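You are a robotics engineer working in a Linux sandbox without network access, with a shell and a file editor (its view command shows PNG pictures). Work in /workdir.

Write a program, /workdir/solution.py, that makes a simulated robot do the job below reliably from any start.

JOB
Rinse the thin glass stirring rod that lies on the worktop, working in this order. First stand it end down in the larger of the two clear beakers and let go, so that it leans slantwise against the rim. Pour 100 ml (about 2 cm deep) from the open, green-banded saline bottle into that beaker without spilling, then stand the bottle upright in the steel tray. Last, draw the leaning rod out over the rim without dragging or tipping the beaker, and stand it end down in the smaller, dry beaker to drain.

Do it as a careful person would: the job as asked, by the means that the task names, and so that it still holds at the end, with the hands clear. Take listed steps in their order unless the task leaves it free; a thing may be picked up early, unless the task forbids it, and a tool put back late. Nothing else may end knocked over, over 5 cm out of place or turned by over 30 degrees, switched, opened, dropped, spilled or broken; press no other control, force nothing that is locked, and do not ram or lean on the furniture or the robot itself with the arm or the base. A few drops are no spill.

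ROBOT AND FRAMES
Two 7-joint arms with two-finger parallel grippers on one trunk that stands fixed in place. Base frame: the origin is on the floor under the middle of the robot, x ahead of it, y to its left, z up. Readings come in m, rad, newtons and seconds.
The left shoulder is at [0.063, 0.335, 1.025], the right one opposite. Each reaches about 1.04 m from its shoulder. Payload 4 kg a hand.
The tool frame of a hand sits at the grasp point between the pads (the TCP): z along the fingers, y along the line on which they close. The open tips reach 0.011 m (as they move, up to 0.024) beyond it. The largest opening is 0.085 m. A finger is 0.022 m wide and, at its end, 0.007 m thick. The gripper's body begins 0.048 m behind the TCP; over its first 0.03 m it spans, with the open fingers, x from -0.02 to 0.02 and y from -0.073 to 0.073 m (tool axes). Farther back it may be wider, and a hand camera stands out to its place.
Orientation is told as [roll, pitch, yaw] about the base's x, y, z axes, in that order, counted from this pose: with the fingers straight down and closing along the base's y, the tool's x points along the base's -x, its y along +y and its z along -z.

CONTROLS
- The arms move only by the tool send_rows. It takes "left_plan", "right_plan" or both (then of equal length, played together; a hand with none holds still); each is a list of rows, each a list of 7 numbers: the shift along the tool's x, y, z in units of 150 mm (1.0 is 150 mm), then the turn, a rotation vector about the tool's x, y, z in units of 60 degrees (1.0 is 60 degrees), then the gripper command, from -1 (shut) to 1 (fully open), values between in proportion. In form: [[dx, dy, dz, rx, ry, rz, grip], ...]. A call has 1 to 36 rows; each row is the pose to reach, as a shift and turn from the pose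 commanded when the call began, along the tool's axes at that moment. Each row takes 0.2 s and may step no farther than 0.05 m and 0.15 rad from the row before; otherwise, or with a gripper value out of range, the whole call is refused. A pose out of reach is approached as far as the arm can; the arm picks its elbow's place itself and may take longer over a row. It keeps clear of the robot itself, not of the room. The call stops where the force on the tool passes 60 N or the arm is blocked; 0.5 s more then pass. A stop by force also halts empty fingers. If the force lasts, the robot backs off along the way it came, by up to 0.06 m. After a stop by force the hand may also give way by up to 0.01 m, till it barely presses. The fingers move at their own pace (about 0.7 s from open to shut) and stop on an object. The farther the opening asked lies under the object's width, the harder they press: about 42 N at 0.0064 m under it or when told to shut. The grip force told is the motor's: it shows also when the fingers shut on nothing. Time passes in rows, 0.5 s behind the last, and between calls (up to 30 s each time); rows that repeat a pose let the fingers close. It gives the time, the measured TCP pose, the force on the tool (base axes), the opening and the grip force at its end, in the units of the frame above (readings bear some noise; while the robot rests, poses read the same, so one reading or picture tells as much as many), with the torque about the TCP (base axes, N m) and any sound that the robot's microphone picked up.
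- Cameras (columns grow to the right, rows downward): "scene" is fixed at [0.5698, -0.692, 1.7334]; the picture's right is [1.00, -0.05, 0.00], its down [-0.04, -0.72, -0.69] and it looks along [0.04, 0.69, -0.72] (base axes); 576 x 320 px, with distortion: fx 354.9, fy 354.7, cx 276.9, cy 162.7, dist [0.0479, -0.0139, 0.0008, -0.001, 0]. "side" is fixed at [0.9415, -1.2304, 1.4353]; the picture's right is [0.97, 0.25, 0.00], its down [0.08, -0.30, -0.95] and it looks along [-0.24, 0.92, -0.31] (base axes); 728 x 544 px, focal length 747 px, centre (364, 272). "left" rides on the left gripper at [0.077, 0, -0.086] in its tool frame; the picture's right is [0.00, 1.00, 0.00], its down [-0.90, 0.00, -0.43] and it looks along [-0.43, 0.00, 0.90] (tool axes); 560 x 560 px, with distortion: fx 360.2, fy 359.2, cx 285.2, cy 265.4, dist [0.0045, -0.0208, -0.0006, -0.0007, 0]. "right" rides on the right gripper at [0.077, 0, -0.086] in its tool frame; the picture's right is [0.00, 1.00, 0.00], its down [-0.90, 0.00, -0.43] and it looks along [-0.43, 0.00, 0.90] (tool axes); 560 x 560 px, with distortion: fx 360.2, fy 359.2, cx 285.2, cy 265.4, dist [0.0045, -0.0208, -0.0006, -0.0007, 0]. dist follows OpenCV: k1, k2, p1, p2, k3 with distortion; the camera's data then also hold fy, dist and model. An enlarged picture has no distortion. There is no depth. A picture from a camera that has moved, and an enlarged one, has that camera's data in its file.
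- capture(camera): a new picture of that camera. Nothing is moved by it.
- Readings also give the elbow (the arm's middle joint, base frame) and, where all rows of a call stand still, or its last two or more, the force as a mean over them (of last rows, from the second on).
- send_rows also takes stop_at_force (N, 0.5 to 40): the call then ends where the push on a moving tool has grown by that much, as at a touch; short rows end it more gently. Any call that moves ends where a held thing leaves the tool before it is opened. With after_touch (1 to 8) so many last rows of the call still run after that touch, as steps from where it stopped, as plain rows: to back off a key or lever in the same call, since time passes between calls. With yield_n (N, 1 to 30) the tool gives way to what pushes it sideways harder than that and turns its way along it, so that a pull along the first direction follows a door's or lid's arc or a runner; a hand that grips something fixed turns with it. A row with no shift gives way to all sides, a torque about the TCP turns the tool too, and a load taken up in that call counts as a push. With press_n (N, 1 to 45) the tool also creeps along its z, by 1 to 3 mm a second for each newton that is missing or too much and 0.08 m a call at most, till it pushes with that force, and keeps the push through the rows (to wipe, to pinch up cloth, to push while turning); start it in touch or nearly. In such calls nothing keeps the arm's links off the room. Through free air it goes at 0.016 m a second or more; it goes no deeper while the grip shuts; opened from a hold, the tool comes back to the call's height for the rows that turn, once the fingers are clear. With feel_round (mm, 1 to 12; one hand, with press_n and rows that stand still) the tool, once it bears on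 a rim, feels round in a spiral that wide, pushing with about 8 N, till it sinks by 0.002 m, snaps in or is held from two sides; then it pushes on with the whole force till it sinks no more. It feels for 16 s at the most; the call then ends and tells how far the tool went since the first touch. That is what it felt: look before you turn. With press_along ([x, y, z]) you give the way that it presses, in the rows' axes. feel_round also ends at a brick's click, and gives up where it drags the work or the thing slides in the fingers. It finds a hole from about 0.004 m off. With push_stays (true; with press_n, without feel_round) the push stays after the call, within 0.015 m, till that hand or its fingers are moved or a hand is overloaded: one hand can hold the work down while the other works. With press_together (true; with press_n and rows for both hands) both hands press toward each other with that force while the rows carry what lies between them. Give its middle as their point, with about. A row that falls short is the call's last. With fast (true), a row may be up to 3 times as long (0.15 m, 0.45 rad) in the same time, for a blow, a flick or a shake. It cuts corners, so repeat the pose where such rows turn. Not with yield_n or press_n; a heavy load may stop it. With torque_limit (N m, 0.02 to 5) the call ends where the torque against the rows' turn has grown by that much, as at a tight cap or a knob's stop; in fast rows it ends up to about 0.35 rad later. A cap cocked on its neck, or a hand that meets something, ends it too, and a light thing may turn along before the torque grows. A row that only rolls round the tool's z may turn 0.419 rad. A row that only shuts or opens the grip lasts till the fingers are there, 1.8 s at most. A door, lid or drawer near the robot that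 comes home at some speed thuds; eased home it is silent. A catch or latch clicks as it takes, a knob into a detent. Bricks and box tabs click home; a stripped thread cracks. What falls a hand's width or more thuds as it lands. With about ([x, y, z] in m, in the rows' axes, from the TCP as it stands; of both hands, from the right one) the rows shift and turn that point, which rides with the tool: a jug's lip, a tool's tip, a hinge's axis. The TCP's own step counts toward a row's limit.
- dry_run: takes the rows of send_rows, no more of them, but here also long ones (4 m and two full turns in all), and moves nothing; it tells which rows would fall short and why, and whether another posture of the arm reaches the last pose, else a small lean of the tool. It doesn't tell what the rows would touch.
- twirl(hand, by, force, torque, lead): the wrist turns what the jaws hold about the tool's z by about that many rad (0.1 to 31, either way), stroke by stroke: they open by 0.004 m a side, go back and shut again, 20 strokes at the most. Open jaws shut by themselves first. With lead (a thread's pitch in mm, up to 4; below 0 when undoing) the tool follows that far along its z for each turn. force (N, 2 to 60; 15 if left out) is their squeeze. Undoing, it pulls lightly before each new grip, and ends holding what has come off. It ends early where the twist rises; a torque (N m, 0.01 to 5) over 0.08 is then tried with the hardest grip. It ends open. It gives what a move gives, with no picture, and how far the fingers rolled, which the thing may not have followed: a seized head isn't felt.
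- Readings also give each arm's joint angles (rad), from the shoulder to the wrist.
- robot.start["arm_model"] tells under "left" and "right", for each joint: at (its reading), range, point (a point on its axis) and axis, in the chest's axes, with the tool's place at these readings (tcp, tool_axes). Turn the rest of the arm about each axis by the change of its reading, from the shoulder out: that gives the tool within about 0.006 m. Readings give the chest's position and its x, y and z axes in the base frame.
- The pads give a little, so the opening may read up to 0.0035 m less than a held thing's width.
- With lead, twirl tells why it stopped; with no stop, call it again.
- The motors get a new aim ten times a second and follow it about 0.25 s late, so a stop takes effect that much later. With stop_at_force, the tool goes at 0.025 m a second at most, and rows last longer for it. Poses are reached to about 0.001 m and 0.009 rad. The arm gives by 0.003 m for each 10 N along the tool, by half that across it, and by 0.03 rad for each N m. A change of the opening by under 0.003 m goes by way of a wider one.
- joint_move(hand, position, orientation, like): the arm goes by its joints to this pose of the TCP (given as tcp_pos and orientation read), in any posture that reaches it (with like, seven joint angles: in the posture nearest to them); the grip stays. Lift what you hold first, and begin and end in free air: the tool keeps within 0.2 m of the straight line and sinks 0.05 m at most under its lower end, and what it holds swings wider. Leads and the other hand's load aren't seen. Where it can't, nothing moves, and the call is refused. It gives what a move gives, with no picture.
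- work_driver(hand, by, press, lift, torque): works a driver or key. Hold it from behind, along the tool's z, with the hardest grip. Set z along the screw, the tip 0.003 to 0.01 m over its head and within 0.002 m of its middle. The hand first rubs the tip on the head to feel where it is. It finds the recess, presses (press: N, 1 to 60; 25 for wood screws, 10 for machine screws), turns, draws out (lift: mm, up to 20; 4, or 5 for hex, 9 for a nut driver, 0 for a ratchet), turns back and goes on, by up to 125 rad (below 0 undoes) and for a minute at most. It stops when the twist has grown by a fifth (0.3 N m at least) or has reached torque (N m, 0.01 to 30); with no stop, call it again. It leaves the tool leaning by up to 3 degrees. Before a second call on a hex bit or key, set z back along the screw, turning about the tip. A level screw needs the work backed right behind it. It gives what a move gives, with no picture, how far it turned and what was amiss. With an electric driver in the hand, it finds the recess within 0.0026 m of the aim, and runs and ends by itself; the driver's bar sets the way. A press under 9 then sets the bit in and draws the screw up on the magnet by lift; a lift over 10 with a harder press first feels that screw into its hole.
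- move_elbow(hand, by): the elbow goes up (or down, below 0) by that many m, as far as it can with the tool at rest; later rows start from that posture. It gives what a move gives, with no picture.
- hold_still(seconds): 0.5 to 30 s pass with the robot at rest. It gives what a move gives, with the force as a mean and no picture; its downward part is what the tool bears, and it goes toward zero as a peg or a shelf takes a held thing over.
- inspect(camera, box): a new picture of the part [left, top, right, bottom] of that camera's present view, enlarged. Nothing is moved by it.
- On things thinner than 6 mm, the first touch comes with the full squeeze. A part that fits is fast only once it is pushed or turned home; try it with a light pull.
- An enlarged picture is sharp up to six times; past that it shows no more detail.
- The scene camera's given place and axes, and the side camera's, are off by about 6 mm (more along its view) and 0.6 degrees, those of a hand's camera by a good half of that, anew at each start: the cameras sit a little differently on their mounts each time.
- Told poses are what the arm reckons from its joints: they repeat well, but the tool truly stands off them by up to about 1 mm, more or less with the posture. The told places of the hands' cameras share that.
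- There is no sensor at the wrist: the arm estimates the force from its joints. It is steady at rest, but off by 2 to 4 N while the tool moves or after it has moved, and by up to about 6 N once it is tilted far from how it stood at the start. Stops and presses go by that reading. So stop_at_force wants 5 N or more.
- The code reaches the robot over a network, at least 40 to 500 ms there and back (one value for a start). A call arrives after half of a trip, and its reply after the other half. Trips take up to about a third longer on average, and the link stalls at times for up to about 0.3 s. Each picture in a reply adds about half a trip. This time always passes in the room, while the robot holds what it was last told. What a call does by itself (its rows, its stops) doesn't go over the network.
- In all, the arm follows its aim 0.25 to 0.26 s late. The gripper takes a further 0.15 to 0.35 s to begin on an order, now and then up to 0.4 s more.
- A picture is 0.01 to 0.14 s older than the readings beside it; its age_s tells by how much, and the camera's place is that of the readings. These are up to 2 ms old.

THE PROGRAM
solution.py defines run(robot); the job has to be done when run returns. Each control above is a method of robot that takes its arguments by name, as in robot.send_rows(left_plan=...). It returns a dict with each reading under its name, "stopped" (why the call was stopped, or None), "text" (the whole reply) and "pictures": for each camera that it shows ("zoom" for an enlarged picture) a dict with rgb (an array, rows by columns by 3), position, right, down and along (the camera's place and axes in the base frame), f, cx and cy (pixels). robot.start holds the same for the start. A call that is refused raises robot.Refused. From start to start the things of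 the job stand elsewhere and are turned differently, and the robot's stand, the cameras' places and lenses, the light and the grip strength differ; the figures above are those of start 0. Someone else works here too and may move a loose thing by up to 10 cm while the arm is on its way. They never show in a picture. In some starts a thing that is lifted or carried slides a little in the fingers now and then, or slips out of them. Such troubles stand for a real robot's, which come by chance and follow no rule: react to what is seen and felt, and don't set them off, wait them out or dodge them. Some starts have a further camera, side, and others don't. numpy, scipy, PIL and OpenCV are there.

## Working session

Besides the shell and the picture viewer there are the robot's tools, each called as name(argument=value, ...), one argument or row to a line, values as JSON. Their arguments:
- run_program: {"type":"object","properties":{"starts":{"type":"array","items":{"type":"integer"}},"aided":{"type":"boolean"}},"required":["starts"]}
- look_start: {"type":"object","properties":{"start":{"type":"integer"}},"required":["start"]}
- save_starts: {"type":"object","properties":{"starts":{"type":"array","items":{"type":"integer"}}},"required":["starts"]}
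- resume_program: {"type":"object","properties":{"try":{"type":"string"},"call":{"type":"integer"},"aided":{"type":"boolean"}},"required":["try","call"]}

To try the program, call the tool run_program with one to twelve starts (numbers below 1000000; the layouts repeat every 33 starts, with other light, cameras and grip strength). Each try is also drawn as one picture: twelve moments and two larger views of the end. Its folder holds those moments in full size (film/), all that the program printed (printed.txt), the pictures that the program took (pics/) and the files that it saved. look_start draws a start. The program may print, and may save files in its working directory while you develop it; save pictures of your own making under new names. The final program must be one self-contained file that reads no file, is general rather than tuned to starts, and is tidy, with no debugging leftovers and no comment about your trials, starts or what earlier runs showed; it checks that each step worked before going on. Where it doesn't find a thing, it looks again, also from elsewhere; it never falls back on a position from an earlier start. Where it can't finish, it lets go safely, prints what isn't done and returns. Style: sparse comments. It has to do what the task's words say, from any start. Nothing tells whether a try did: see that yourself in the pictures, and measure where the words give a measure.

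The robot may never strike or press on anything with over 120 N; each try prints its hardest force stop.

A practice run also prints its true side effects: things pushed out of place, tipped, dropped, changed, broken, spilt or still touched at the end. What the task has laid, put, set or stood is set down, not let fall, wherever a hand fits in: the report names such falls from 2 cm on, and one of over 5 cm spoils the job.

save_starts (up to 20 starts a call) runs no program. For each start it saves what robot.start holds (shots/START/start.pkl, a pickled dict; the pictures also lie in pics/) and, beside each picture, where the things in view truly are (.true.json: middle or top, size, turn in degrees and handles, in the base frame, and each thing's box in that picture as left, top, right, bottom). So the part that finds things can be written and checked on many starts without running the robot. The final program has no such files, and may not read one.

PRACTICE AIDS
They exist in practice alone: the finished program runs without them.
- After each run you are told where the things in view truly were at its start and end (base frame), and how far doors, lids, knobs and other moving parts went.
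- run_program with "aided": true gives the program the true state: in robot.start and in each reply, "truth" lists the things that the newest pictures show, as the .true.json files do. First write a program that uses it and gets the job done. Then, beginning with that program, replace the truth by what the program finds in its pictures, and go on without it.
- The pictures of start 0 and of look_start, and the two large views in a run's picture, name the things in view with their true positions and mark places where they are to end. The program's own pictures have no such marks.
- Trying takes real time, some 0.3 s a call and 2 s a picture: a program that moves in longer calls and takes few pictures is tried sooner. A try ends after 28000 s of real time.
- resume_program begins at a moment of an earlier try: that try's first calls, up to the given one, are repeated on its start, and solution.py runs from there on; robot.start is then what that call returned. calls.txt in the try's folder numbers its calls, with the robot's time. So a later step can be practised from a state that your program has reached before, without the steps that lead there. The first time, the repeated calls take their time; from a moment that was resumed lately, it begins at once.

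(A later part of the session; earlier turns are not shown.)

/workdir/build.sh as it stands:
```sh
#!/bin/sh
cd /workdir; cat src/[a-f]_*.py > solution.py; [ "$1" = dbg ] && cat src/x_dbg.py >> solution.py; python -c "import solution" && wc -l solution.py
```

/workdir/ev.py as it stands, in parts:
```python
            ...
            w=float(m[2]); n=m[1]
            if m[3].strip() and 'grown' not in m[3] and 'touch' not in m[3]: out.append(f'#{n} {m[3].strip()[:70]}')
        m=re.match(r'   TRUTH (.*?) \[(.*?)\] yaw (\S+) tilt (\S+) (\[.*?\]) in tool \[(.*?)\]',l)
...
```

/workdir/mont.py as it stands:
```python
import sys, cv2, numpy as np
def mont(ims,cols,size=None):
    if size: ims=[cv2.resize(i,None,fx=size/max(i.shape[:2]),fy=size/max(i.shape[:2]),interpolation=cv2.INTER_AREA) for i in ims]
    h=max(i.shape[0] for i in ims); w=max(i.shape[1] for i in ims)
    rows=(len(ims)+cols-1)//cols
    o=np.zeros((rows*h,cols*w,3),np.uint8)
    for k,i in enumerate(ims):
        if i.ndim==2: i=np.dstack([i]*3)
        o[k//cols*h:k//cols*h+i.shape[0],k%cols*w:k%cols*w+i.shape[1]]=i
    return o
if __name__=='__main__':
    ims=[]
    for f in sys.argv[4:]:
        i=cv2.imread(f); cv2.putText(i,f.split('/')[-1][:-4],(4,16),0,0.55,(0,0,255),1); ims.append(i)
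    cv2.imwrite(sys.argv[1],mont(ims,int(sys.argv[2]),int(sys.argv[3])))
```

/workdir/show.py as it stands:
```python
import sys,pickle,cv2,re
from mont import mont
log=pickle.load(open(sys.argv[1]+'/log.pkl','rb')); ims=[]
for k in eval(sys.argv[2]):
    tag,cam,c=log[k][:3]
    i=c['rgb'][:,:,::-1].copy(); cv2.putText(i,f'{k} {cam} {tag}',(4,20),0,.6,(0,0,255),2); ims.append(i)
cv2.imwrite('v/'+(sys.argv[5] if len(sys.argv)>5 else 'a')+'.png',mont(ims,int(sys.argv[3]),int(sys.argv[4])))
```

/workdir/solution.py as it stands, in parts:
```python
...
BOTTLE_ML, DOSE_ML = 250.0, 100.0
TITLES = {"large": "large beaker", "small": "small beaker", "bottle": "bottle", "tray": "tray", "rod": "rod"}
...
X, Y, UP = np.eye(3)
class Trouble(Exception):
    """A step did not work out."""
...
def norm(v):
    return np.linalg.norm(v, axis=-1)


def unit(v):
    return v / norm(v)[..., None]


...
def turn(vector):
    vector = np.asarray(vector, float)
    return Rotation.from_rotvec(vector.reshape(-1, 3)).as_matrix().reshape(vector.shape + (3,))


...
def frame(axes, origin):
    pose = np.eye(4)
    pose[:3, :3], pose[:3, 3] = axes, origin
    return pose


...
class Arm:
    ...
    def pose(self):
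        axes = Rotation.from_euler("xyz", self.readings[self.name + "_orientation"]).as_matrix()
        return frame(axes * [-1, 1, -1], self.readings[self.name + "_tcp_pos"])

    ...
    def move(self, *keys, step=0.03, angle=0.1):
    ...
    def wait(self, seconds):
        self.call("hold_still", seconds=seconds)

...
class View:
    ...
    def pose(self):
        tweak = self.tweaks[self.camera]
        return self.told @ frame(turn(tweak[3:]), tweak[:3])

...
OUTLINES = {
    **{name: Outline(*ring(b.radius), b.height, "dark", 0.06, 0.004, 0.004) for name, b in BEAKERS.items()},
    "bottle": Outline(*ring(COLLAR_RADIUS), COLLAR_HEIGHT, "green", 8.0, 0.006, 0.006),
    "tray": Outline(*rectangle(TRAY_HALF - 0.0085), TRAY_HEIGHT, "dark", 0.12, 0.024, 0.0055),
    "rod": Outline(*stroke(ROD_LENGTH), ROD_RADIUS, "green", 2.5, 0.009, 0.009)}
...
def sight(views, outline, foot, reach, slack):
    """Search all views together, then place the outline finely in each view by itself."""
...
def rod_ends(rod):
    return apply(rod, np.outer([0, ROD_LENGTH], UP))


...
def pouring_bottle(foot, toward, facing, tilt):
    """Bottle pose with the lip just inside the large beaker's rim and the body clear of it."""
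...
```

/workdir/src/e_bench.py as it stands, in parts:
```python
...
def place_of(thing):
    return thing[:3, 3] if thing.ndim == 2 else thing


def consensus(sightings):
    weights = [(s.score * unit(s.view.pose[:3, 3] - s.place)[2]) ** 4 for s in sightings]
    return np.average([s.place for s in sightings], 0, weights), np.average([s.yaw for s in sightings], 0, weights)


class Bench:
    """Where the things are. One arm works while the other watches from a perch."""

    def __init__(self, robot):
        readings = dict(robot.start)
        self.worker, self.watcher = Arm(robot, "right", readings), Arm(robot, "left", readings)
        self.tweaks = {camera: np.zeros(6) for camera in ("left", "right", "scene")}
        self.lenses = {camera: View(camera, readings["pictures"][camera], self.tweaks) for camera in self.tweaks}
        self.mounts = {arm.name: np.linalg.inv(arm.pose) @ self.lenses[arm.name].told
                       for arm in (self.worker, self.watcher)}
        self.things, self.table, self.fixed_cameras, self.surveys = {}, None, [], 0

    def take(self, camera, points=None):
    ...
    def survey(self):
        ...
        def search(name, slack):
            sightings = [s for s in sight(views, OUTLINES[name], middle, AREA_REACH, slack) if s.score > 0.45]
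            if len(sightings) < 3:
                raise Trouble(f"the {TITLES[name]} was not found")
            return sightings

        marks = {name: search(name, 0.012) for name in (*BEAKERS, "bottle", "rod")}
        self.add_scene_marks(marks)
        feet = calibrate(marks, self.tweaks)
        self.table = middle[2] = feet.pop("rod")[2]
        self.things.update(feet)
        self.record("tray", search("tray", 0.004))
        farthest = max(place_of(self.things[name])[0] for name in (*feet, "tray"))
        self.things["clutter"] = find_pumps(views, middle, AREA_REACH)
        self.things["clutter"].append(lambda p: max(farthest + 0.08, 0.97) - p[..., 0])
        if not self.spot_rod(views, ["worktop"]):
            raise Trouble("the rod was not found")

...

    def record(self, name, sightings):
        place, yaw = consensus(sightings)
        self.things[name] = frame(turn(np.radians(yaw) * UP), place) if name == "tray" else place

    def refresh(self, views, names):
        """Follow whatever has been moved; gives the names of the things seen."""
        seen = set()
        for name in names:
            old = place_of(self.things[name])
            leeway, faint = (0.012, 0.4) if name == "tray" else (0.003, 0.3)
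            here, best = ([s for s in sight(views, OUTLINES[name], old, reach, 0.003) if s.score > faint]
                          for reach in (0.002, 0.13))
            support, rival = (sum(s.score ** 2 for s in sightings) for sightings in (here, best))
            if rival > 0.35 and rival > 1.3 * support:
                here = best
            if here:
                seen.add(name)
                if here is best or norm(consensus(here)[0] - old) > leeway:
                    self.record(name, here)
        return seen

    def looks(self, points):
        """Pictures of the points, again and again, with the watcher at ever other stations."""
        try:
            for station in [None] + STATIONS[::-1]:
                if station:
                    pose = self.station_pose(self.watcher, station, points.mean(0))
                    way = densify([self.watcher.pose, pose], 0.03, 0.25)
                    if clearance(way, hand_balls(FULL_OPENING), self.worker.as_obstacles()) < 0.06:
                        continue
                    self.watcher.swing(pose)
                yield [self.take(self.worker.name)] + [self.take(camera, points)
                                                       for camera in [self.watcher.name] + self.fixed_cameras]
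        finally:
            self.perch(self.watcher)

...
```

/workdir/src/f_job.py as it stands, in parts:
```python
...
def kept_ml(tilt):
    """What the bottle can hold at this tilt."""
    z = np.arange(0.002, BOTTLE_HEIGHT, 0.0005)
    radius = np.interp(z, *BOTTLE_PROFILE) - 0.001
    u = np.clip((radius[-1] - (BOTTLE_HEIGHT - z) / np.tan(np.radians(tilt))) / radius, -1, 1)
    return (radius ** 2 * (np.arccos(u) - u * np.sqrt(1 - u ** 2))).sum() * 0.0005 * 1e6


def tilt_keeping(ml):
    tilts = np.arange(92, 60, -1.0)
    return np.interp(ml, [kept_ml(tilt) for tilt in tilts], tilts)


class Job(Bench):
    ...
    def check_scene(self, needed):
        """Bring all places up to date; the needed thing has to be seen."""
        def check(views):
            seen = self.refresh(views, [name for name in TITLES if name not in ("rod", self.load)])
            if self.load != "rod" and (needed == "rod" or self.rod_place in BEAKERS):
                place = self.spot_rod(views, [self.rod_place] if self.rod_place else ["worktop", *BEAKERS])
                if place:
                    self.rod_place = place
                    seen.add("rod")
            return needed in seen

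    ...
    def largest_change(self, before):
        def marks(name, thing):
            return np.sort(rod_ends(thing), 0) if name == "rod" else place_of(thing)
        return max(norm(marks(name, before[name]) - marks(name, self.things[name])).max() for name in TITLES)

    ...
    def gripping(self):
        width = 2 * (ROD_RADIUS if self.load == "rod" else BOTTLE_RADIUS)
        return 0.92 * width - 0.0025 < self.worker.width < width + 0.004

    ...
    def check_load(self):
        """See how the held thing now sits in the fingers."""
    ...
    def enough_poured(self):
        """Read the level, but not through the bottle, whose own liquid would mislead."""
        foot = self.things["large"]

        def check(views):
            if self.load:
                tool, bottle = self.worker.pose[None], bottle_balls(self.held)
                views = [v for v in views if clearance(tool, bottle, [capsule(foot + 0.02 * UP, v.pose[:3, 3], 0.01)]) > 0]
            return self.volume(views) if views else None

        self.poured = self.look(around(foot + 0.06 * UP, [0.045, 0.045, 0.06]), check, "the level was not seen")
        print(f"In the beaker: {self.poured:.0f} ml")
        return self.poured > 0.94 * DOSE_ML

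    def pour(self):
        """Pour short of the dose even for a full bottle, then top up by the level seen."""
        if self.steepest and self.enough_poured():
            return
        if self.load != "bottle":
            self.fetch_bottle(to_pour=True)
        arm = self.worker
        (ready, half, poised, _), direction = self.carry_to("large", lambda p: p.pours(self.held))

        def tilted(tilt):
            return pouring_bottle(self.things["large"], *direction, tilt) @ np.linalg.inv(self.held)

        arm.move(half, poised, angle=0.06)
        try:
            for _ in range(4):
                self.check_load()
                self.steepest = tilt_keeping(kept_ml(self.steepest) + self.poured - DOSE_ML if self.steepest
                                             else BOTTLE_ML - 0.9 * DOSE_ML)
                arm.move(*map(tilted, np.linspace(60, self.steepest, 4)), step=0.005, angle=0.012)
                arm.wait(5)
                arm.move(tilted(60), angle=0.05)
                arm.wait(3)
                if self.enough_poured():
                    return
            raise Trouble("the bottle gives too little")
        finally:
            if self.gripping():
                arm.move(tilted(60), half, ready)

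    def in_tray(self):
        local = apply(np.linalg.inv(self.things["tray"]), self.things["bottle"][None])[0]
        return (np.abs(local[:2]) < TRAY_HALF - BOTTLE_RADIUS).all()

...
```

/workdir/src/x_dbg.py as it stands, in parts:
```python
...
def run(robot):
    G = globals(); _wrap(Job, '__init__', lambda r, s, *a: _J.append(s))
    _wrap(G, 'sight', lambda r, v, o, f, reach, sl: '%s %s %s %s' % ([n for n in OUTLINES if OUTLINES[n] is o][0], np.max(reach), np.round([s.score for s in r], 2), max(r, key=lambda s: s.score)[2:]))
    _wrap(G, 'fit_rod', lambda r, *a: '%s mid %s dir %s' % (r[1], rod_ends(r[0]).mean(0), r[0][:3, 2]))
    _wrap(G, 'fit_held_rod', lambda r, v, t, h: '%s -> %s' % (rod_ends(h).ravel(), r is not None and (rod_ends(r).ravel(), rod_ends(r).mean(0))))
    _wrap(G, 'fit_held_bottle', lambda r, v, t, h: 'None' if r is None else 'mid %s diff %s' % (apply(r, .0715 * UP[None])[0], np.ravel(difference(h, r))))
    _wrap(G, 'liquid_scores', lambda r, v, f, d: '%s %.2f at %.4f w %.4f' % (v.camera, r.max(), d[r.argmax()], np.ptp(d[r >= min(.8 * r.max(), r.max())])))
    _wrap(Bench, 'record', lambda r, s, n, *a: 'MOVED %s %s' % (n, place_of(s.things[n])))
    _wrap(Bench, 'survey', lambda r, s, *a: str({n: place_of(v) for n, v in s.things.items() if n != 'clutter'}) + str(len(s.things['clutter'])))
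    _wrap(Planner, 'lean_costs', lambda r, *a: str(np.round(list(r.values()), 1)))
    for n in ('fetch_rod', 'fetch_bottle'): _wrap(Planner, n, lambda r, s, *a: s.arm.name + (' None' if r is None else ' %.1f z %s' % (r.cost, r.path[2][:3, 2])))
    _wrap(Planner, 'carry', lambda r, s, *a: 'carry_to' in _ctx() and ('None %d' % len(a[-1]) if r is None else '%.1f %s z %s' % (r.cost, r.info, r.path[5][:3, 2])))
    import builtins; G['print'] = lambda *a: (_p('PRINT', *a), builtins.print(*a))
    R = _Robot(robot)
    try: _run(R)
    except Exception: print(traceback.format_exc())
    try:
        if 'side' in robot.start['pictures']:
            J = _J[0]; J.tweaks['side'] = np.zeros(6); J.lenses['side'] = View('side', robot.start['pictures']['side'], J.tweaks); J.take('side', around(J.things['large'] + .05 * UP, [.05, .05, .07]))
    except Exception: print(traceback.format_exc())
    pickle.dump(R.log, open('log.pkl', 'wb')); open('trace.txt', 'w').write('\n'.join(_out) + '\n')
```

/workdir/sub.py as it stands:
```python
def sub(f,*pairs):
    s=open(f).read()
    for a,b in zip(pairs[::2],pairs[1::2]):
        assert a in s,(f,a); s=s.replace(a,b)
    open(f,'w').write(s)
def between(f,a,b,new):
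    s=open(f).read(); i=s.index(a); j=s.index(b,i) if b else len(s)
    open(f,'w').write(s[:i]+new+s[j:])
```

View /workdir/v/a.png

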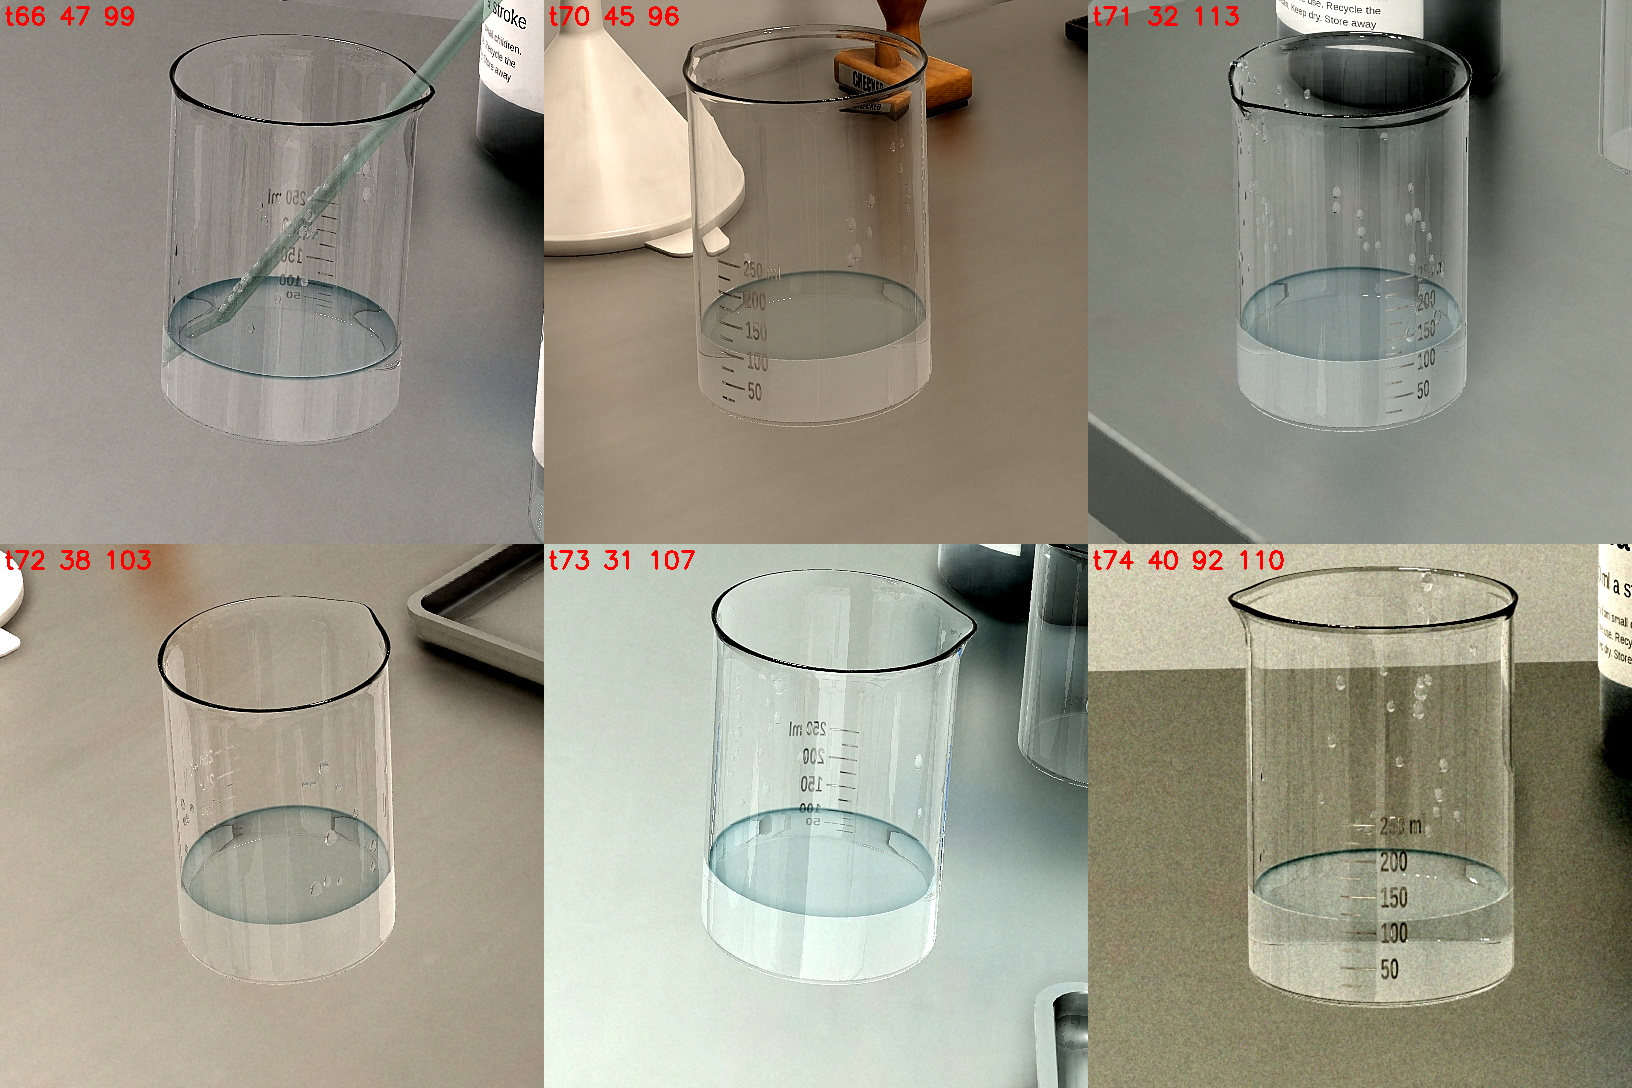

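```bash
cd /workdir && python - <<'E'
import cv2,numpy as np
im=cv2.imread('v/a.png')
cs=[(740,360),(1405,355),(1370,920),(310,285),(830,805)]
cv2.imwrite('v/b.png',np.hstack([cv2.resize(im[y-65:y+65,x-40:x+40],None,fx=4.5,fy=4.5,interpolation=cv2.INTER_CUBIC) for x,y in cs]))
E
```

```text
(no output)
```

View /workdir/v/b.png

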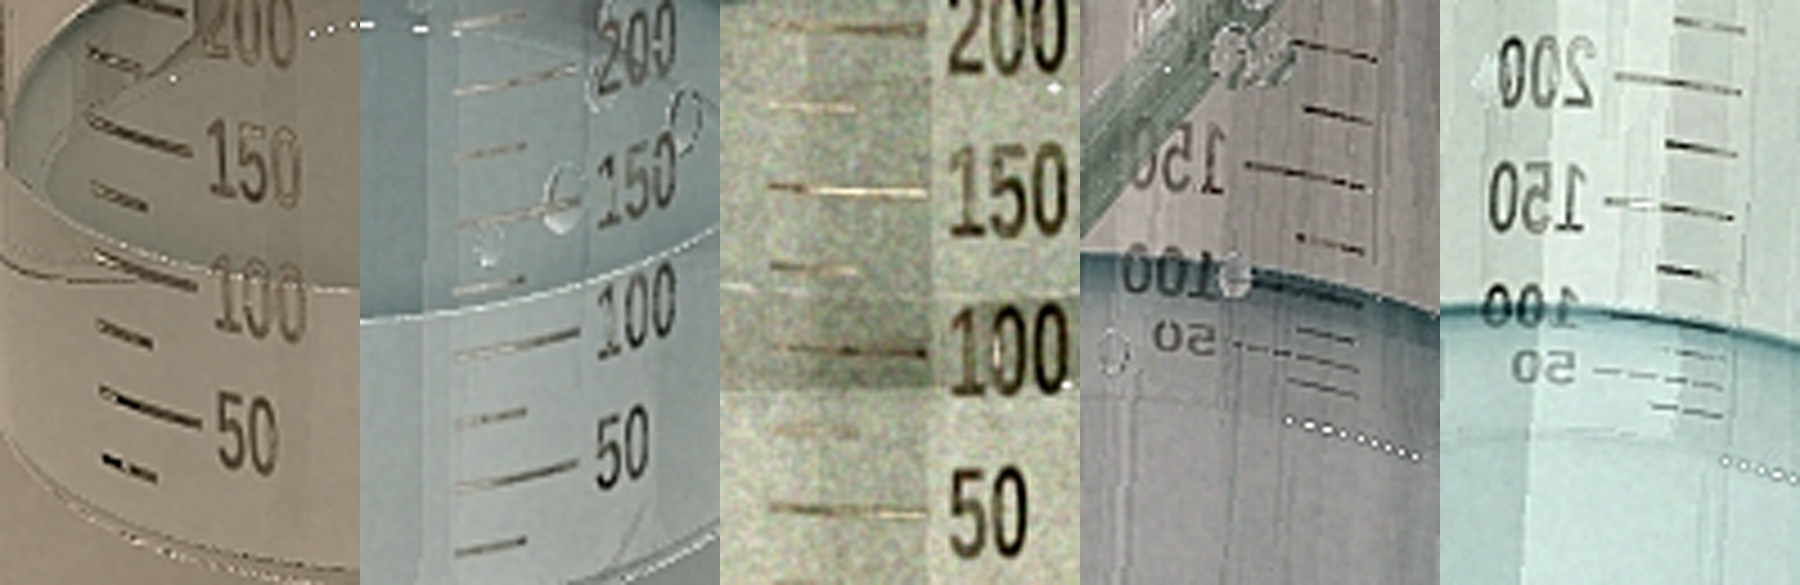

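```bash
cd /workdir && python - <<'E'
from sub import *
between('src/e_bench.py','def consensus','class Bench','''def steepness(sighting):
    return unit(sighting.view.pose[:3, 3] - sighting.place)[2]


def consensus(sightings):
    """Place, yaw and weight of the sightings together; clear views from above count most."""
    weights = [(s.score * steepness(s)) ** 4 for s in sightings]
    place, yaw = (np.average(values, 0, weights) for values in zip(*((s.place, s.yaw) for s in sightings)))
    return place, yaw, sum(weights)


''')
between('src/e_bench.py','    def record(','    def looks(','''    def record(self, name, sightings):
        place, yaw, self.weights[name] = consensus(sightings)
        self.things[name] = frame(turn(np.radians(yaw) * UP), place) if name == "tray" else place

    def follow(self, views, name):
        """Look for the thing at and round its last place; tells whether it was seen."""
        old = place_of(self.things[name])
        here, best = ([s for s in sight(views, OUTLINES[name], old, reach, 0.003) if s.score > faint]
                      for reach, faint in ((0.002, 0.28), (0.13, 0.4)))
        support, rival = (sum(s.score ** 2 for s in sightings) for sightings in (here, best))
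        if rival > max(0.3, 1.3 * support):
            here = best
        if here:
            place, _, weight = consensus(here)
            leeway = (0.009 if name == "tray" else 0.004) / max(map(steepness, here))
            if norm(place - old) > leeway or weight > self.weights[name]:
                self.record(name, here)
        return bool(here)

''')
sub('src/e_bench.py','''        self.things, self.table, self.fixed_cameras, self.surveys = {}, None, [], 0
''','''        self.things, self.weights = {}, {}
        self.table, self.fixed_cameras, self.surveys = None, [], 0
''','''        self.things.update(feet)
''','''        self.things.update(feet)
        self.weights.update({name: consensus(marks[name])[2] for name in feet})
''','if s.score > 0.45]','if s.score > 0.42]')
sub('src/f_job.py','''            seen = self.refresh(views, [name for name in TITLES if name not in ("rod", self.load)])
''','''            seen = {name for name in TITLES if name not in ("rod", self.load) and self.follow(views, name)}
''','''            return np.sort(rod_ends(thing), 0) if name == "rod" else place_of(thing)
''','''            if name == "rod":
                return np.sort(rod_ends(thing), 0)
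            return place_of(thing) / (2 if name == "tray" else 1)
''')
between('src/f_job.py','''        def tilted(tilt):''','    def in_tray','''        foot = self.things["large"]

        def tilted(tilt):
            return pouring_bottle(foot, *direction, tilt) @ np.linalg.inv(self.held)

        arm.move(half, poised, angle=0.06)
        try:
            for _ in range(5):
                self.check_scene("large")
                if norm(self.things["large"] - foot) > 0.008:
                    raise Trouble("the large beaker has moved")
                self.check_load()
                kept = kept_ml(self.steepest) if self.steepest else BOTTLE_ML
                self.steepest = tilt_keeping(kept - 0.85 * (DOSE_ML - self.poured))
                arm.move(*map(tilted, np.linspace(60, self.steepest, 4)), step=0.005, angle=0.012)
                arm.wait(5)
                arm.move(tilted(60), angle=0.05)
                arm.wait(3)
                if self.enough_poured():
                    return
            raise Trouble("the bottle gives too little")
        finally:
            if self.gripping():
                arm.move(tilted(60), half, ready)

''')
sub('src/x_dbg.py',"""'MOVED %s %s' % (n, place_of(s.things[n])))""","""'MOVED %s %s w %.2f' % (n, place_of(s.things[n]), s.weights[n]))""")
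sub('ev.py',"'grown' not in m[3]","'changed by as' not in m[3]")
E
./build.sh dbg && python -c "
exec(open('solution.py').read())
for t in (60,70,75,77,78,79,80,82,84,86,88,90): print(t,round(kept_ml(t)),end='; ')
print(tilt_keeping(165))"
```

```text
1496 solution.py
60 274; 70 234; 75 195; 77 176; 78 166; 79 156; 80 147; 82 127; 84 107; 86 88; 88 70; 90 53; 78.12414786842241
```

```bash
cd /workdir && python - <<'E'
from sub import *
sub('src/f_job.py','''                kept = kept_ml(self.steepest) if self.steepest else BOTTLE_ML
                self.steepest = tilt_keeping(kept - 0.85 * (DOSE_ML - self.poured))
''','''                self.steepest = self.next_tilt()
''','''    def pour(self):
        """Pour short of the dose even for a full bottle, then top up by the level seen."""
''','''    def next_tilt(self):
        """First no more than the dose even from a full bottle, then most of what is missing."""
        if self.steepest is None:
            return tilt_keeping(BOTTLE_ML - DOSE_ML)
        return tilt_keeping(kept_ml(self.steepest) - 0.85 * (DOSE_ML - self.poured))

    def pour(self):
''')
E
./build.sh dbg
```

```text
1500 solution.py
```

run_program(
  starts=[79,80,81,82,83,84,85,86,87,88],
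  aided=true,
)

```text
start 79: the program ran to its end; ended at 339 s after 166 calls; force stops 0; side effects: none; picture: runs/011_start79/film.png
truly, at the start (base frame, m): glass stirring rod middle [0.7, -0.13, 0.873], turned 180.0 degrees; waste beaker middle [0.786, 0.06, 0.927], turned -10.0 degrees; saline bottle middle [0.659, 0.205, 0.941], turned -117.0 degrees; spare steel tray top [0.817, -0.164, 0.873], turned -68.0 degrees; lab beaker middle [0.885, 0.173, 0.917], turned -123.0 degrees
truly, at the end (base frame, m): glass stirring rod middle [0.88, 0.147, 0.959], turned -37.0 degrees; waste beaker middle [0.785, 0.061, 0.927], turned -10.0 degrees; saline bottle middle [0.812, -0.161, 0.945], turned -117.0 degrees; spare steel tray top [0.817, -0.164, 0.873], turned -68.0 degrees; lab beaker middle [0.885, 0.173, 0.917], turned -123.0 degrees; water dispenser pump middle [0.837, 0.31, 1.075], slid to -0.0 (shut 0.0, open 0.024); water dispenser bottle middle [0.85, 0.31, 0.958], turned 180.0 degrees; bottle cap middle [0.97, 0.13, 0.878], turned 180.0 degrees; measuring cylinder middle [1.07, 0.2, 0.995], turned 180.0 degrees; funnel middle [1.05, 0.0, 0.932], turned 180.0 degrees; spare steel tray middle [0.817, -0.164, 0.879], turned -68.0 degrees
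truly, parts that move: water dispenser pump slides from 0 (shut) to 24 (open) mm: -0 at the start, -0 to -0 on the way, -0 at the end; right checking bench door turns from 0 (shut) to 108 (open) degrees: 0 at the start, 0 to 0 on the way, 0 at the end
In the beaker: 55 ml
In the beaker: 87 ml
In the beaker: 99 ml
Could not stand the bottle in the tray: the tray was not seen
Done

start 80: the program ran to its end; ended at 312 s after 144 calls; force stops 0; side effects: none; picture: runs/011_start80/film.png
truly, at the start (base frame, m): glass stirring rod middle [0.65, -0.18, 0.873], turned 180.0 degrees; waste beaker middle [0.64, 0.011, 0.927], turned 76.0 degrees; saline bottle middle [0.675, 0.269, 0.941], turned -20.0 degrees; spare steel tray top [0.746, -0.313, 0.873], turned -86.0 degrees; lab beaker middle [0.832, 0.113, 0.917], turned -171.0 degrees
truly, at the end (base frame, m): glass stirring rod middle [0.811, 0.128, 0.96], turned 88.0 degrees; waste beaker middle [0.64, 0.011, 0.927], turned 77.0 degrees; saline bottle middle [0.746, -0.312, 0.945], turned -19.0 degrees; spare steel tray top [0.746, -0.313, 0.873], turned -86.0 degrees; lab beaker middle [0.832, 0.113, 0.917], turned -171.0 degrees; water dispenser pump middle [0.787, 0.26, 1.075], slid to -0.0 (shut 0.0, open 0.024); water dispenser bottle middle [0.8, 0.26, 0.958], turned 180.0 degrees; bottle cap middle [0.92, 0.08, 0.878], turned 180.0 degrees; measuring cylinder middle [1.02, 0.15, 0.995], turned 180.0 degrees; funnel middle [1.0, -0.05, 0.932], turned 180.0 degrees
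truly, parts that move: water dispenser pump slides from 0 (shut) to 24 (open) mm: -0 at the start, -0 to -0 on the way, -0 at the end; right checking bench door turns from 0 (shut) to 108 (open) degrees: 0 at the start, 0 to 0 on the way, 0 at the end; dial turns from 0 (shut) to 355 (open) degrees: 0 at the start, 0 to 0 on the way, 0 at the end
In the beaker: 49 ml
In the beaker: 97 ml
Done

start 81: the program ran to its end; ended at 395 s after 173 calls; force stops 0; side effects: none; picture: runs/011_start81/film.png
truly, at the start (base frame, m): glass stirring rod middle [0.65, -0.13, 0.873], turned 180.0 degrees; waste beaker middle [0.637, 0.141, 0.927], turned -175.0 degrees; saline bottle middle [0.61, 0.033, 0.941], turned -16.0 degrees; spare steel tray top [0.826, -0.126, 0.873], turned 90.0 degrees; lab beaker middle [0.8, 0.181, 0.917], turned 119.0 degrees
truly, at the end (base frame, m): glass stirring rod middle [0.781, 0.199, 0.959], turned 69.0 degrees; waste beaker middle [0.637, 0.141, 0.927], turned -176.0 degrees; saline bottle middle [0.827, -0.124, 0.945], turned -46.0 degrees; spare steel tray top [0.826, -0.126, 0.873], turned 90.0 degrees; lab beaker middle [0.8, 0.181, 0.917], turned 119.0 degrees; water dispenser pump middle [0.787, 0.31, 1.075], slid to -0.0 (shut 0.0, open 0.024); water dispenser bottle middle [0.8, 0.31, 0.958], turned 180.0 degrees; bottle cap middle [0.92, 0.13, 0.878], turned 180.0 degrees; measuring cylinder middle [1.02, 0.2, 0.995], turned 180.0 degrees; funnel middle [1.0, 0.0, 0.932], turned 180.0 degrees; spare steel tray middle [0.826, -0.126, 0.879], turned 90.0 degrees
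truly, parts that move: water dispenser pump slides from 0 (shut) to 24 (open) mm: -0 at the start, -0 to -0 on the way, -0 at the end; right checking bench door turns from 0 (shut) to 108 (open) degrees: 0 at the start, 0 to 0 on the way, 0 at the end
In the beaker: 58 ml
In the beaker: 90 ml
In the beaker: 92 ml
In the beaker: 95 ml
Done

start 82: the program ran to its end; ended at 356 s after 168 calls; force stops 0; side effects: none; picture: runs/011_start82/film.png
truly, at the start (base frame, m): glass stirring rod middle [0.7, -0.13, 0.873], turned 180.0 degrees; waste beaker middle [0.627, 0.005, 0.927], turned -67.0 degrees; saline bottle middle [0.889, 0.007, 0.941], turned -58.0 degrees; spare steel tray top [0.843, -0.298, 0.873], turned -99.0 degrees; lab beaker middle [0.864, 0.138, 0.917], turned -56.0 degrees
truly, at the end (base frame, m): glass stirring rod middle [0.854, 0.114, 0.959], turned -63.0 degrees; waste beaker middle [0.627, 0.005, 0.927], turned -67.0 degrees; saline bottle middle [0.845, -0.298, 0.945], turned -108.0 degrees; spare steel tray top [0.843, -0.298, 0.873], turned -99.0 degrees; lab beaker middle [0.864, 0.138, 0.917], turned -56.0 degrees; water dispenser pump middle [0.837, 0.31, 1.075], slid to -0.0 (shut 0.0, open 0.024); bottle cap middle [0.97, 0.13, 0.878], turned 180.0 degrees; water dispenser bottle middle [0.85, 0.31, 0.958], turned 180.0 degrees; funnel middle [1.05, 0.0, 0.932], turned 180.0 degrees; measuring cylinder middle [1.07, 0.2, 0.995], turned 180.0 degrees; rubber stamp middle [1.07, -0.17, 0.909], turned 180.0 degrees
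truly, parts that move: water dispenser pump slides from 0 (shut) to 24 (open) mm: -0 at the start, -0 to -0 on the way, -0 at the end; right checking bench door turns from 0 (shut) to 108 (open) degrees: 0 at the start, 0 to 0 on the way, 0 at the end; dial turns from 0 (shut) to 355 (open) degrees: 0 at the start, 0 to 0 on the way, 0 at the end
In the beaker: 56 ml
In the beaker: 89 ml
In the beaker: 93 ml
In the beaker: 102 ml
Done

start 83: the program ran to its end; ended at 349 s after 143 calls; force stops 0; side effects: none; picture: runs/011_start83/film.png
truly, at the start (base frame, m): glass stirring rod middle [0.7, -0.13, 0.873], turned 180.0 degrees; waste beaker middle [0.815, -0.01, 0.927], turned 11.0 degrees; saline bottle middle [0.644, 0.277, 0.941], turned 104.0 degrees; spare steel tray top [0.844, -0.196, 0.873], turned 96.0 degrees; lab beaker middle [0.849, 0.127, 0.917], turned 123.0 degrees
truly, at the end (base frame, m): glass stirring rod middle [0.847, 0.154, 0.959], turned 11.0 degrees; waste beaker middle [0.815, -0.009, 0.927], turned 11.0 degrees; saline bottle middle [0.84, -0.193, 0.945], turned 114.0 degrees; spare steel tray top [0.844, -0.196, 0.873], turned 96.0 degrees; lab beaker middle [0.849, 0.127, 0.917], turned 123.0 degrees; water dispenser pump middle [0.837, 0.31, 1.075], slid to -0.0 (shut 0.0, open 0.024); water dispenser bottle middle [0.85, 0.31, 0.958], turned 180.0 degrees; bottle cap middle [0.97, 0.13, 0.878], turned 180.0 degrees; measuring cylinder middle [1.07, 0.2, 0.995], turned 180.0 degrees; funnel middle [1.05, 0.0, 0.932], turned 180.0 degrees
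truly, parts that move: water dispenser pump slides from 0 (shut) to 24 (open) mm: -0 at the start, -0 to -0 on the way, -0 at the end; right checking bench door turns from 0 (shut) to 108 (open) degrees: 0 at the start, 0 to 0 on the way, 0 at the end
In the beaker: 53 ml
In the beaker: 96 ml
Done

start 84: the program ran to its end; ended at 352 s after 168 calls; force stops 0; side effects: none; picture: runs/011_start84/film.png
truly, at the start (base frame, m): glass stirring rod middle [0.65, -0.13, 0.873], turned 180.0 degrees; waste beaker middle [0.763, -0.02, 0.927], turned 114.0 degrees; saline bottle middle [0.59, 0.172, 0.941], turned -49.0 degrees; spare steel tray top [0.859, -0.182, 0.873], turned 5.0 degrees; lab beaker middle [0.826, 0.13, 0.917], turned 14.0 degrees
truly, at the end (base frame, m): glass stirring rod middle [0.802, 0.124, 0.958], turned -77.0 degrees; waste beaker middle [0.763, -0.02, 0.927], turned 114.0 degrees; saline bottle middle [0.858, -0.18, 0.945], turned -47.0 degrees; spare steel tray top [0.859, -0.182, 0.873], turned 5.0 degrees; lab beaker middle [0.826, 0.13, 0.917], turned 14.0 degrees; water dispenser pump middle [0.787, 0.31, 1.075], slid to -0.0 (shut 0.0, open 0.024); water dispenser bottle middle [0.8, 0.31, 0.958], turned 180.0 degrees; bottle cap middle [0.92, 0.13, 0.878], turned 180.0 degrees; measuring cylinder middle [1.02, 0.2, 0.995], turned 180.0 degrees; funnel middle [1.0, 0.0, 0.932], turned 180.0 degrees; spare steel tray middle [0.859, -0.182, 0.879], turned 5.0 degrees
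truly, parts that move: water dispenser pump slides from 0 (shut) to 24 (open) mm: -0 at the start, -0 to -0 on the way, -0 at the end; right checking bench door turns from 0 (shut) to 108 (open) degrees: 0 at the start, 0 to 0 on the way, 0 at the end
In the beaker: 56 ml
In the beaker: 90 ml
In the beaker: 91 ml
In the beaker: 103 ml
Done

start 85: the program ran to its end; ended at 343 s after 177 calls; force stops 0; side effects: none; picture: runs/011_start85/film.png
truly, at the start (base frame, m): glass stirring rod middle [0.65, -0.13, 0.873], turned 180.0 degrees; waste beaker middle [0.748, 0.044, 0.927], turned 164.0 degrees; saline bottle middle [0.558, 0.357, 0.941], turned -164.0 degrees; spare steel tray top [0.778, -0.192, 0.873], turned 178.0 degrees; lab beaker middle [0.792, 0.163, 0.917], turned -146.0 degrees
truly, at the end (base frame, m): glass stirring rod middle [0.779, 0.184, 0.959], turned 42.0 degrees; waste beaker middle [0.748, 0.044, 0.927], turned 164.0 degrees; saline bottle middle [0.781, -0.19, 0.945], turned -163.0 degrees; spare steel tray top [0.778, -0.192, 0.873], turned 178.0 degrees; lab beaker middle [0.792, 0.163, 0.917], turned -146.0 degrees; water dispenser pump middle [0.787, 0.31, 1.075], slid to -0.0 (shut 0.0, open 0.024); water dispenser bottle middle [0.8, 0.31, 0.958], turned 180.0 degrees; bottle cap middle [0.92, 0.13, 0.878], turned 180.0 degrees; measuring cylinder middle [1.02, 0.2, 0.995], turned 180.0 degrees; funnel middle [1.0, 0.0, 0.932], turned 180.0 degrees
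truly, parts that move: water dispenser pump slides from 0 (shut) to 24 (open) mm: -0 at the start, -0 to -0 on the way, -0 at the end; right checking bench door turns from 0 (shut) to 108 (open) degrees: 0 at the start, 0 to 0 on the way, 0 at the end
In the beaker: 53 ml
In the beaker: 82 ml
In the beaker: 96 ml
Done

start 86: the program ran to its end; ended at 347 s after 157 calls; force stops 0; side effects: none; picture: runs/011_start86/film.png
truly, at the start (base frame, m): glass stirring rod middle [0.65, -0.13, 0.873], turned 180.0 degrees; waste beaker middle [0.825, 0.028, 0.927], turned -117.0 degrees; saline bottle middle [0.621, 0.333, 0.941], turned -75.0 degrees; spare steel tray top [0.85, -0.172, 0.873], turned -90.0 degrees; lab beaker middle [0.902, 0.209, 0.917], turned -92.0 degrees
truly, at the end (base frame, m): glass stirring rod middle [0.897, 0.183, 0.96], turned 25.0 degrees; waste beaker middle [0.825, 0.028, 0.927], turned -117.0 degrees; saline bottle middle [0.847, -0.171, 0.945], turned -75.0 degrees; spare steel tray top [0.85, -0.172, 0.873], turned -90.0 degrees; lab beaker middle [0.902, 0.209, 0.917], turned -92.0 degrees; water dispenser pump middle [0.787, 0.31, 1.075], slid to -0.0 (shut 0.0, open 0.024); water dispenser bottle middle [0.8, 0.31, 0.958], turned 180.0 degrees; measuring cylinder middle [1.02, 0.2, 0.995], turned 180.0 degrees; bottle cap middle [0.92, 0.13, 0.878], turned 180.0 degrees; funnel middle [1.0, 0.0, 0.932], turned 180.0 degrees
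truly, parts that move: water dispenser pump slides from 0 (shut) to 24 (open) mm: -0 at the start, -0 to -0 on the way, -0 at the end; right checking bench door turns from 0 (shut) to 108 (open) degrees: 0 at the start, 0 to 0 on the way, 0 at the end
In the beaker: 51 ml
In the beaker: 89 ml
In the beaker: 104 ml
Done

start 87: the program ran to its end; ended at 380 s after 156 calls; force stops 0; side effects: none; picture: runs/011_start87/film.png
truly, at the start (base frame, m): glass stirring rod middle [0.65, -0.13, 0.873], turned 180.0 degrees; waste beaker middle [0.763, -0.001, 0.927], turned 32.0 degrees; saline bottle middle [0.584, 0.009, 0.941], turned 33.0 degrees; spare steel tray top [0.797, -0.296, 0.873], turned -86.0 degrees; lab beaker middle [0.786, 0.172, 0.917], turned -64.0 degrees
truly, at the end (base frame, m): glass stirring rod middle [0.77, 0.19, 0.959], turned 57.0 degrees; waste beaker middle [0.763, -0.001, 0.927], turned 32.0 degrees; saline bottle middle [0.795, -0.295, 0.945], turned 32.0 degrees; spare steel tray top [0.797, -0.296, 0.873], turned -86.0 degrees; lab beaker middle [0.786, 0.172, 0.917], turned -64.0 degrees; water dispenser pump middle [0.787, 0.31, 1.075], slid to -0.0 (shut 0.0, open 0.024); water dispenser bottle middle [0.8, 0.31, 0.958], turned 180.0 degrees; bottle cap middle [0.92, 0.13, 0.878], turned 180.0 degrees; measuring cylinder middle [1.02, 0.2, 0.995], turned 180.0 degrees; funnel middle [1.0, 0.0, 0.932], turned 180.0 degrees
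truly, parts that move: water dispenser pump slides from 0 (shut) to 24 (open) mm: -0 at the start, -0 to -0 on the way, -0 at the end; right checking bench door turns from 0 (shut) to 108 (open) degrees: 0 at the start, 0 to 0 on the way, 0 at the end; dial turns from 0 (shut) to 355 (open) degrees: 0 at the start, 0 to 0 on the way, 0 at the end
In the beaker: 62 ml
In the beaker: 93 ml
In the beaker: 100 ml
Done

start 88: the program ran to its end; ended at 337 s after 156 calls; force stops 0; side effects: none; picture: runs/011_start88/film.png
truly, at the start (base frame, m): glass stirring rod middle [0.65, -0.18, 0.873], turned 180.0 degrees; waste beaker middle [0.625, 0.018, 0.927], turned 83.0 degrees; saline bottle middle [0.694, 0.263, 0.941], turned -178.0 degrees; spare steel tray top [0.85, -0.222, 0.873], turned -90.0 degrees; lab beaker middle [0.794, 0.082, 0.917], turned -38.0 degrees
truly, at the end (base frame, m): glass stirring rod middle [0.791, 0.056, 0.959], turned -40.0 degrees; waste beaker middle [0.625, 0.018, 0.927], turned 83.0 degrees; saline bottle middle [0.849, -0.219, 0.945], turned -178.0 degrees; spare steel tray top [0.85, -0.222, 0.873], turned -90.0 degrees; lab beaker middle [0.794, 0.082, 0.917], turned -38.0 degrees; water dispenser pump middle [0.787, 0.26, 1.075], slid to -0.0 (shut 0.0, open 0.024); water dispenser bottle middle [0.8, 0.26, 0.958], turned 180.0 degrees; bottle cap middle [0.92, 0.08, 0.878], turned 180.0 degrees; measuring cylinder middle [1.02, 0.15, 0.995], turned 180.0 degrees; funnel middle [1.0, -0.05, 0.932], turned 180.0 degrees; spare steel tray middle [0.85, -0.222, 0.879], turned -90.0 degrees
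truly, parts that move: water dispenser pump slides from 0 (shut) to 24 (open) mm: -0 at the start, -0 to -0 on the way, -0 at the end; right checking bench door turns from 0 (shut) to 108 (open) degrees: 0 at the start, 0 to 0 on the way, 0 at the end
In the beaker: 59 ml
In the beaker: 93 ml
In the beaker: 99 ml
Done
```

```bash
cd /workdir; python ev.py '011_*'; grep -c MOVED runs/011_*/trace.txt | cut -d: -f2 | xargs; grep -n -B45 "tray was not seen" runs/011_start79/trace.txt | grep -e "sight tray" -e pic -e joint -e send| cut -c1-150; for s in 81 84; do grep -E "liquid_scores|fit_held_bottle|In the beaker|TRUTH saline.*tilt [8-9][0-9]" runs/011_start$s/trace.txt -h | sed 's/  */ /g; s/in tool.*//' | cut -c1-130; done
```

```text
011_start79 55 ml | 87 ml | 99 ml | !!stand the bottle in the tray: the tray was not seen | Done
011_start80 49 ml | 97 ml | Done
011_start81 58 ml | 90 ml | 92 ml | 95 ml | Done
011_start82 56 ml | 89 ml | 93 ml | 102 ml | Done
011_start83 53 ml | 96 ml | Done
011_start84 #35 SLIDE rod [1. 1. 4.] | 56 ml | 90 ml | 91 ml | 103 ml | Done
011_start85 53 ml | 82 ml | 96 ml | Done
011_start86 51 ml | 89 ml | 104 ml | Done
011_start87 62 ml | 93 ml | 100 ml | Done
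011_start88 59 ml | 93 ml | 99 ml | Done
1 3 1 1 4 1 2 1 1 1
244-      sight tray 0.002 [ 0.   -0.04  0.28] (array([ 0.814, -0.156,  0.869]), 111.5) 0.3s
245-      sight tray 0.13 [ 0.   -0.05  0.27] (array([ 0.814, -0.156,  0.869]), 111.5) 0.4s
247-99 pic 59 right 360 pour.check_load
249-100 t235 send_rows right pour [0.7237, 0.1179, 1.0078] w 0.0591 F [-2.4, 1.3, -2.3]  
251-101 t239 send_rows right pour [0.7241, 0.1185, 1.0133] w 0.0591 F [-0.5, 2.8, -2.1]  
254-103 t248 send_rows right pour [0.726, 0.1161, 1.0067] w 0.0591 F [-1.4, 0.3, -0.8]  
257-105 pic 60 right 360 pour
258-106 pic 61 left 2425 pour
259-107 pic 62 scene 1560 pour
263-108 t255 send_rows right pour [0.7065, 0.1353, 1.0895] w 0.0591 F [0.0, -0.9, -4.3]  
265-109 pic 63 right 360 park_bottle.carry_to
266-110 pic 64 left 1125 park_bottle.carry_to
267-111 pic 65 scene 795 park_bottle.carry_to
272-      sight tray 0.002 [ 0.   -0.1   0.19] (array([ 0.814, -0.159,  0.869]), 112.5) 0.4s
273-      sight tray 0.13 [ 0.   -0.25  0.23] (array([ 0.822, -0.175,  0.869]), 112.5) 0.6s
275-112 t260 joint_move left park_bottle.carry_to [0.5947, 0.2804, 1.2379] w 0.0851 F [-1.5, 1.9, -1.4]  
276-113 pic 66 right 360 park_bottle.carry_to
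277-114 pic 67 left 869 park_bottle.carry_to
278-115 pic 68 scene 795 park_bottle.carry_to
283-      sight tray 0.002 [ 0.   -0.14  0.2 ] (array([ 0.814, -0.159,  0.869]), 112.5) 0.4s
284-      sight tray 0.13 [ 0.   -0.25  0.25] (array([ 0.823, -0.175,  0.869]), 112.5) 0.6s
286-116 t265 joint_move left park_bottle.carry_to [0.4618, 0.4096, 1.3921] w 0.0851 F [0.3, 2.0, -3.1]  
 fit_held_bottle mid [-0.002 -0.003 0.002] diff [ 0. 0.003 -0.003 -0. 0. -0. ] 0.4s
 fit_held_bottle mid [-0.004 -0.003 0.001] diff [-0.001 0. -0.001 0. -0. -0. ] 0.4s
 fit_held_bottle mid [-0.004 -0.003 0.001] diff [-0.001 0. 0. 0. -0. -0. ] 0.3s
 TRUTH saline bottle [0.637 0.054 1.014] yaw -12.0 tilt 80 [0.96, 1.068] 
 liquid_scores right 0.27 at 0.0186 w 0.0132 0.0s
 liquid_scores left 0.63 at 0.0124 w 0.0054 0.0s
 liquid_scores scene 0.56 at 0.0126 w 0.0058 0.0s
PRINT In the beaker: 58 ml
 fit_held_bottle mid [-0.003 -0.003 0.001] diff [ 0.001 -0.001 0. 0. -0.004 0. ] 0.3s
 TRUTH saline bottle [0.635 0.054 1.015] yaw -8.0 tilt 83 [0.965, 1.065] 
 liquid_scores left 0.62 at 0.0194 w 0.0052 0.0s
 liquid_scores scene 0.56 at 0.0194 w 0.0056 0.0s
PRINT In the beaker: 90 ml
 fit_held_bottle mid [-0.003 -0.003 0.001] diff [ 0. 0. 0. -0. -0. -0.] 0.5s
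 TRUTH saline bottle [0.636 0.055 1.015] yaw -7.0 tilt 84 [0.966, 1.065] 
 liquid_scores right 0.28 at 0.0226 w 0.0128 0.0s
 liquid_scores left 0.63 at 0.0196 w 0.0052 0.0s
 liquid_scores scene 0.56 at 0.0198 w 0.0056 0.0s
PRINT In the beaker: 92 ml
 fit_held_bottle mid [-0.003 -0.003 0. ] diff [-0. -0. 0. -0. -0. -0.] 0.3s
 TRUTH saline bottle [0.636 0.054 1.015] yaw -6.0 tilt 85 [0.967, 1.064] 
 TRUTH saline bottle [0.635 0.055 1.016] yaw -6.0 tilt 85 [0.967, 1.065] 
 liquid_scores right 0.27 at 0.0238 w 0.0126 0.0s
 liquid_scores left 0.63 at 0.0206 w 0.0052 0.0s
 liquid_scores scene 0.56 at 0.0204 w 0.0056 0.0s
PRINT In the beaker: 95 ml
 fit_held_bottle mid [-0.004 -0.003 0. ] diff [-0.001 0. -0.001 -0. -0. -0. ] 0.2s
 fit_held_bottle mid [-0.001 0.001 -0.001] diff [-0.001 -0.002 0. 0. -0. 0. ] 0.4s
 fit_held_bottle mid [-0.002 0.001 0. ] diff [ 0.001 0. -0.001 0. -0. 0. ] 0.3s
 fit_held_bottle mid [-0.001 0.001 -0.001] diff [ 0. 0. 0.001 0. -0.009 0. ] 0.4s
 TRUTH saline bottle [0.72 0.058 1.01 ] yaw -58.0 tilt 80 [0.969, 1.052] 
 liquid_scores scene 0.60 at 0.0120 w 0.0050 0.0s
PRINT In the beaker: 56 ml
 fit_held_bottle mid [-0.001 0.001 0. ] diff [ 0.001 -0. -0. 0. -0. -0. ] 0.4s
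 TRUTH saline bottle [0.72 0.057 1.012] yaw -58.0 tilt 84 [0.975, 1.05] 
 liquid_scores scene 0.61 at 0.0194 w 0.0048 0.0s
PRINT In the beaker: 90 ml
 fit_held_bottle mid [-0.001 0.001 0.001] diff [ 0.001 0. -0. 0. -0.004 -0. ] 0.3s
 TRUTH saline bottle [0.719 0.059 1.012] yaw -93.0 tilt 83 [0.971, 1.053] 
 liquid_scores scene 0.61 at 0.0196 w 0.0050 0.0s
PRINT In the beaker: 91 ml
 fit_held_bottle mid [-0.002 0.001 0.001] diff [ 0.004 -0. -0.001 0. -0.057 0. ] 0.4s
 TRUTH saline bottle [0.72 0.058 1.014] yaw -101.0 tilt 85 [0.976, 1.052] 
 liquid_scores scene 0.60 at 0.0222 w 0.0048 0.0s
PRINT In the beaker: 103 ml
 fit_held_bottle mid [-0.003 0.001 0. ] diff [-0.001 0. -0. -0. 0. 0. ] 0.3s
```

```bash
cd /workdir && python show.py runs/011_start79 '[64,65,67,70,71,74]' 3 480; grep -A22 "tray was not seen" runs/011_start79/trace.txt | grep -e "sight tray" -e pic -e joint -e send| cut -c1-150
```

```text
118 t271 send_rows right recover [0.7065, -0.1898, 1.0908] w 0.0591 F [-0.8, 0.2, -1.8]  
119 pic 69 right 360 park_bottle.carry_to
120 pic 70 left 1119 park_bottle.carry_to
121 pic 71 scene 795 park_bottle.carry_to
      sight tray 0.002 [-0.04  0.8   0.14] (array([ 0.816, -0.159,  0.869]), 111.0) 0.5s
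      sight tray 0.13 [-0.04  0.82  0.17] (array([ 0.815, -0.159,  0.869]), 111.0) 0.8s
122 t277 send_rows right park_bottle.carry_to [0.8112, -0.1621, 0.9883] w 0.0591 F [-1.9, 0.8, -2.4]  
123 pic 72 right 360 park_bottle.carry_to.check_load
124 pic 73 right 360 park_bottle.carry_to
125 pic 74 left 1125 park_bottle.carry_to
126 pic 75 scene 795 park_bottle.carry_to
```

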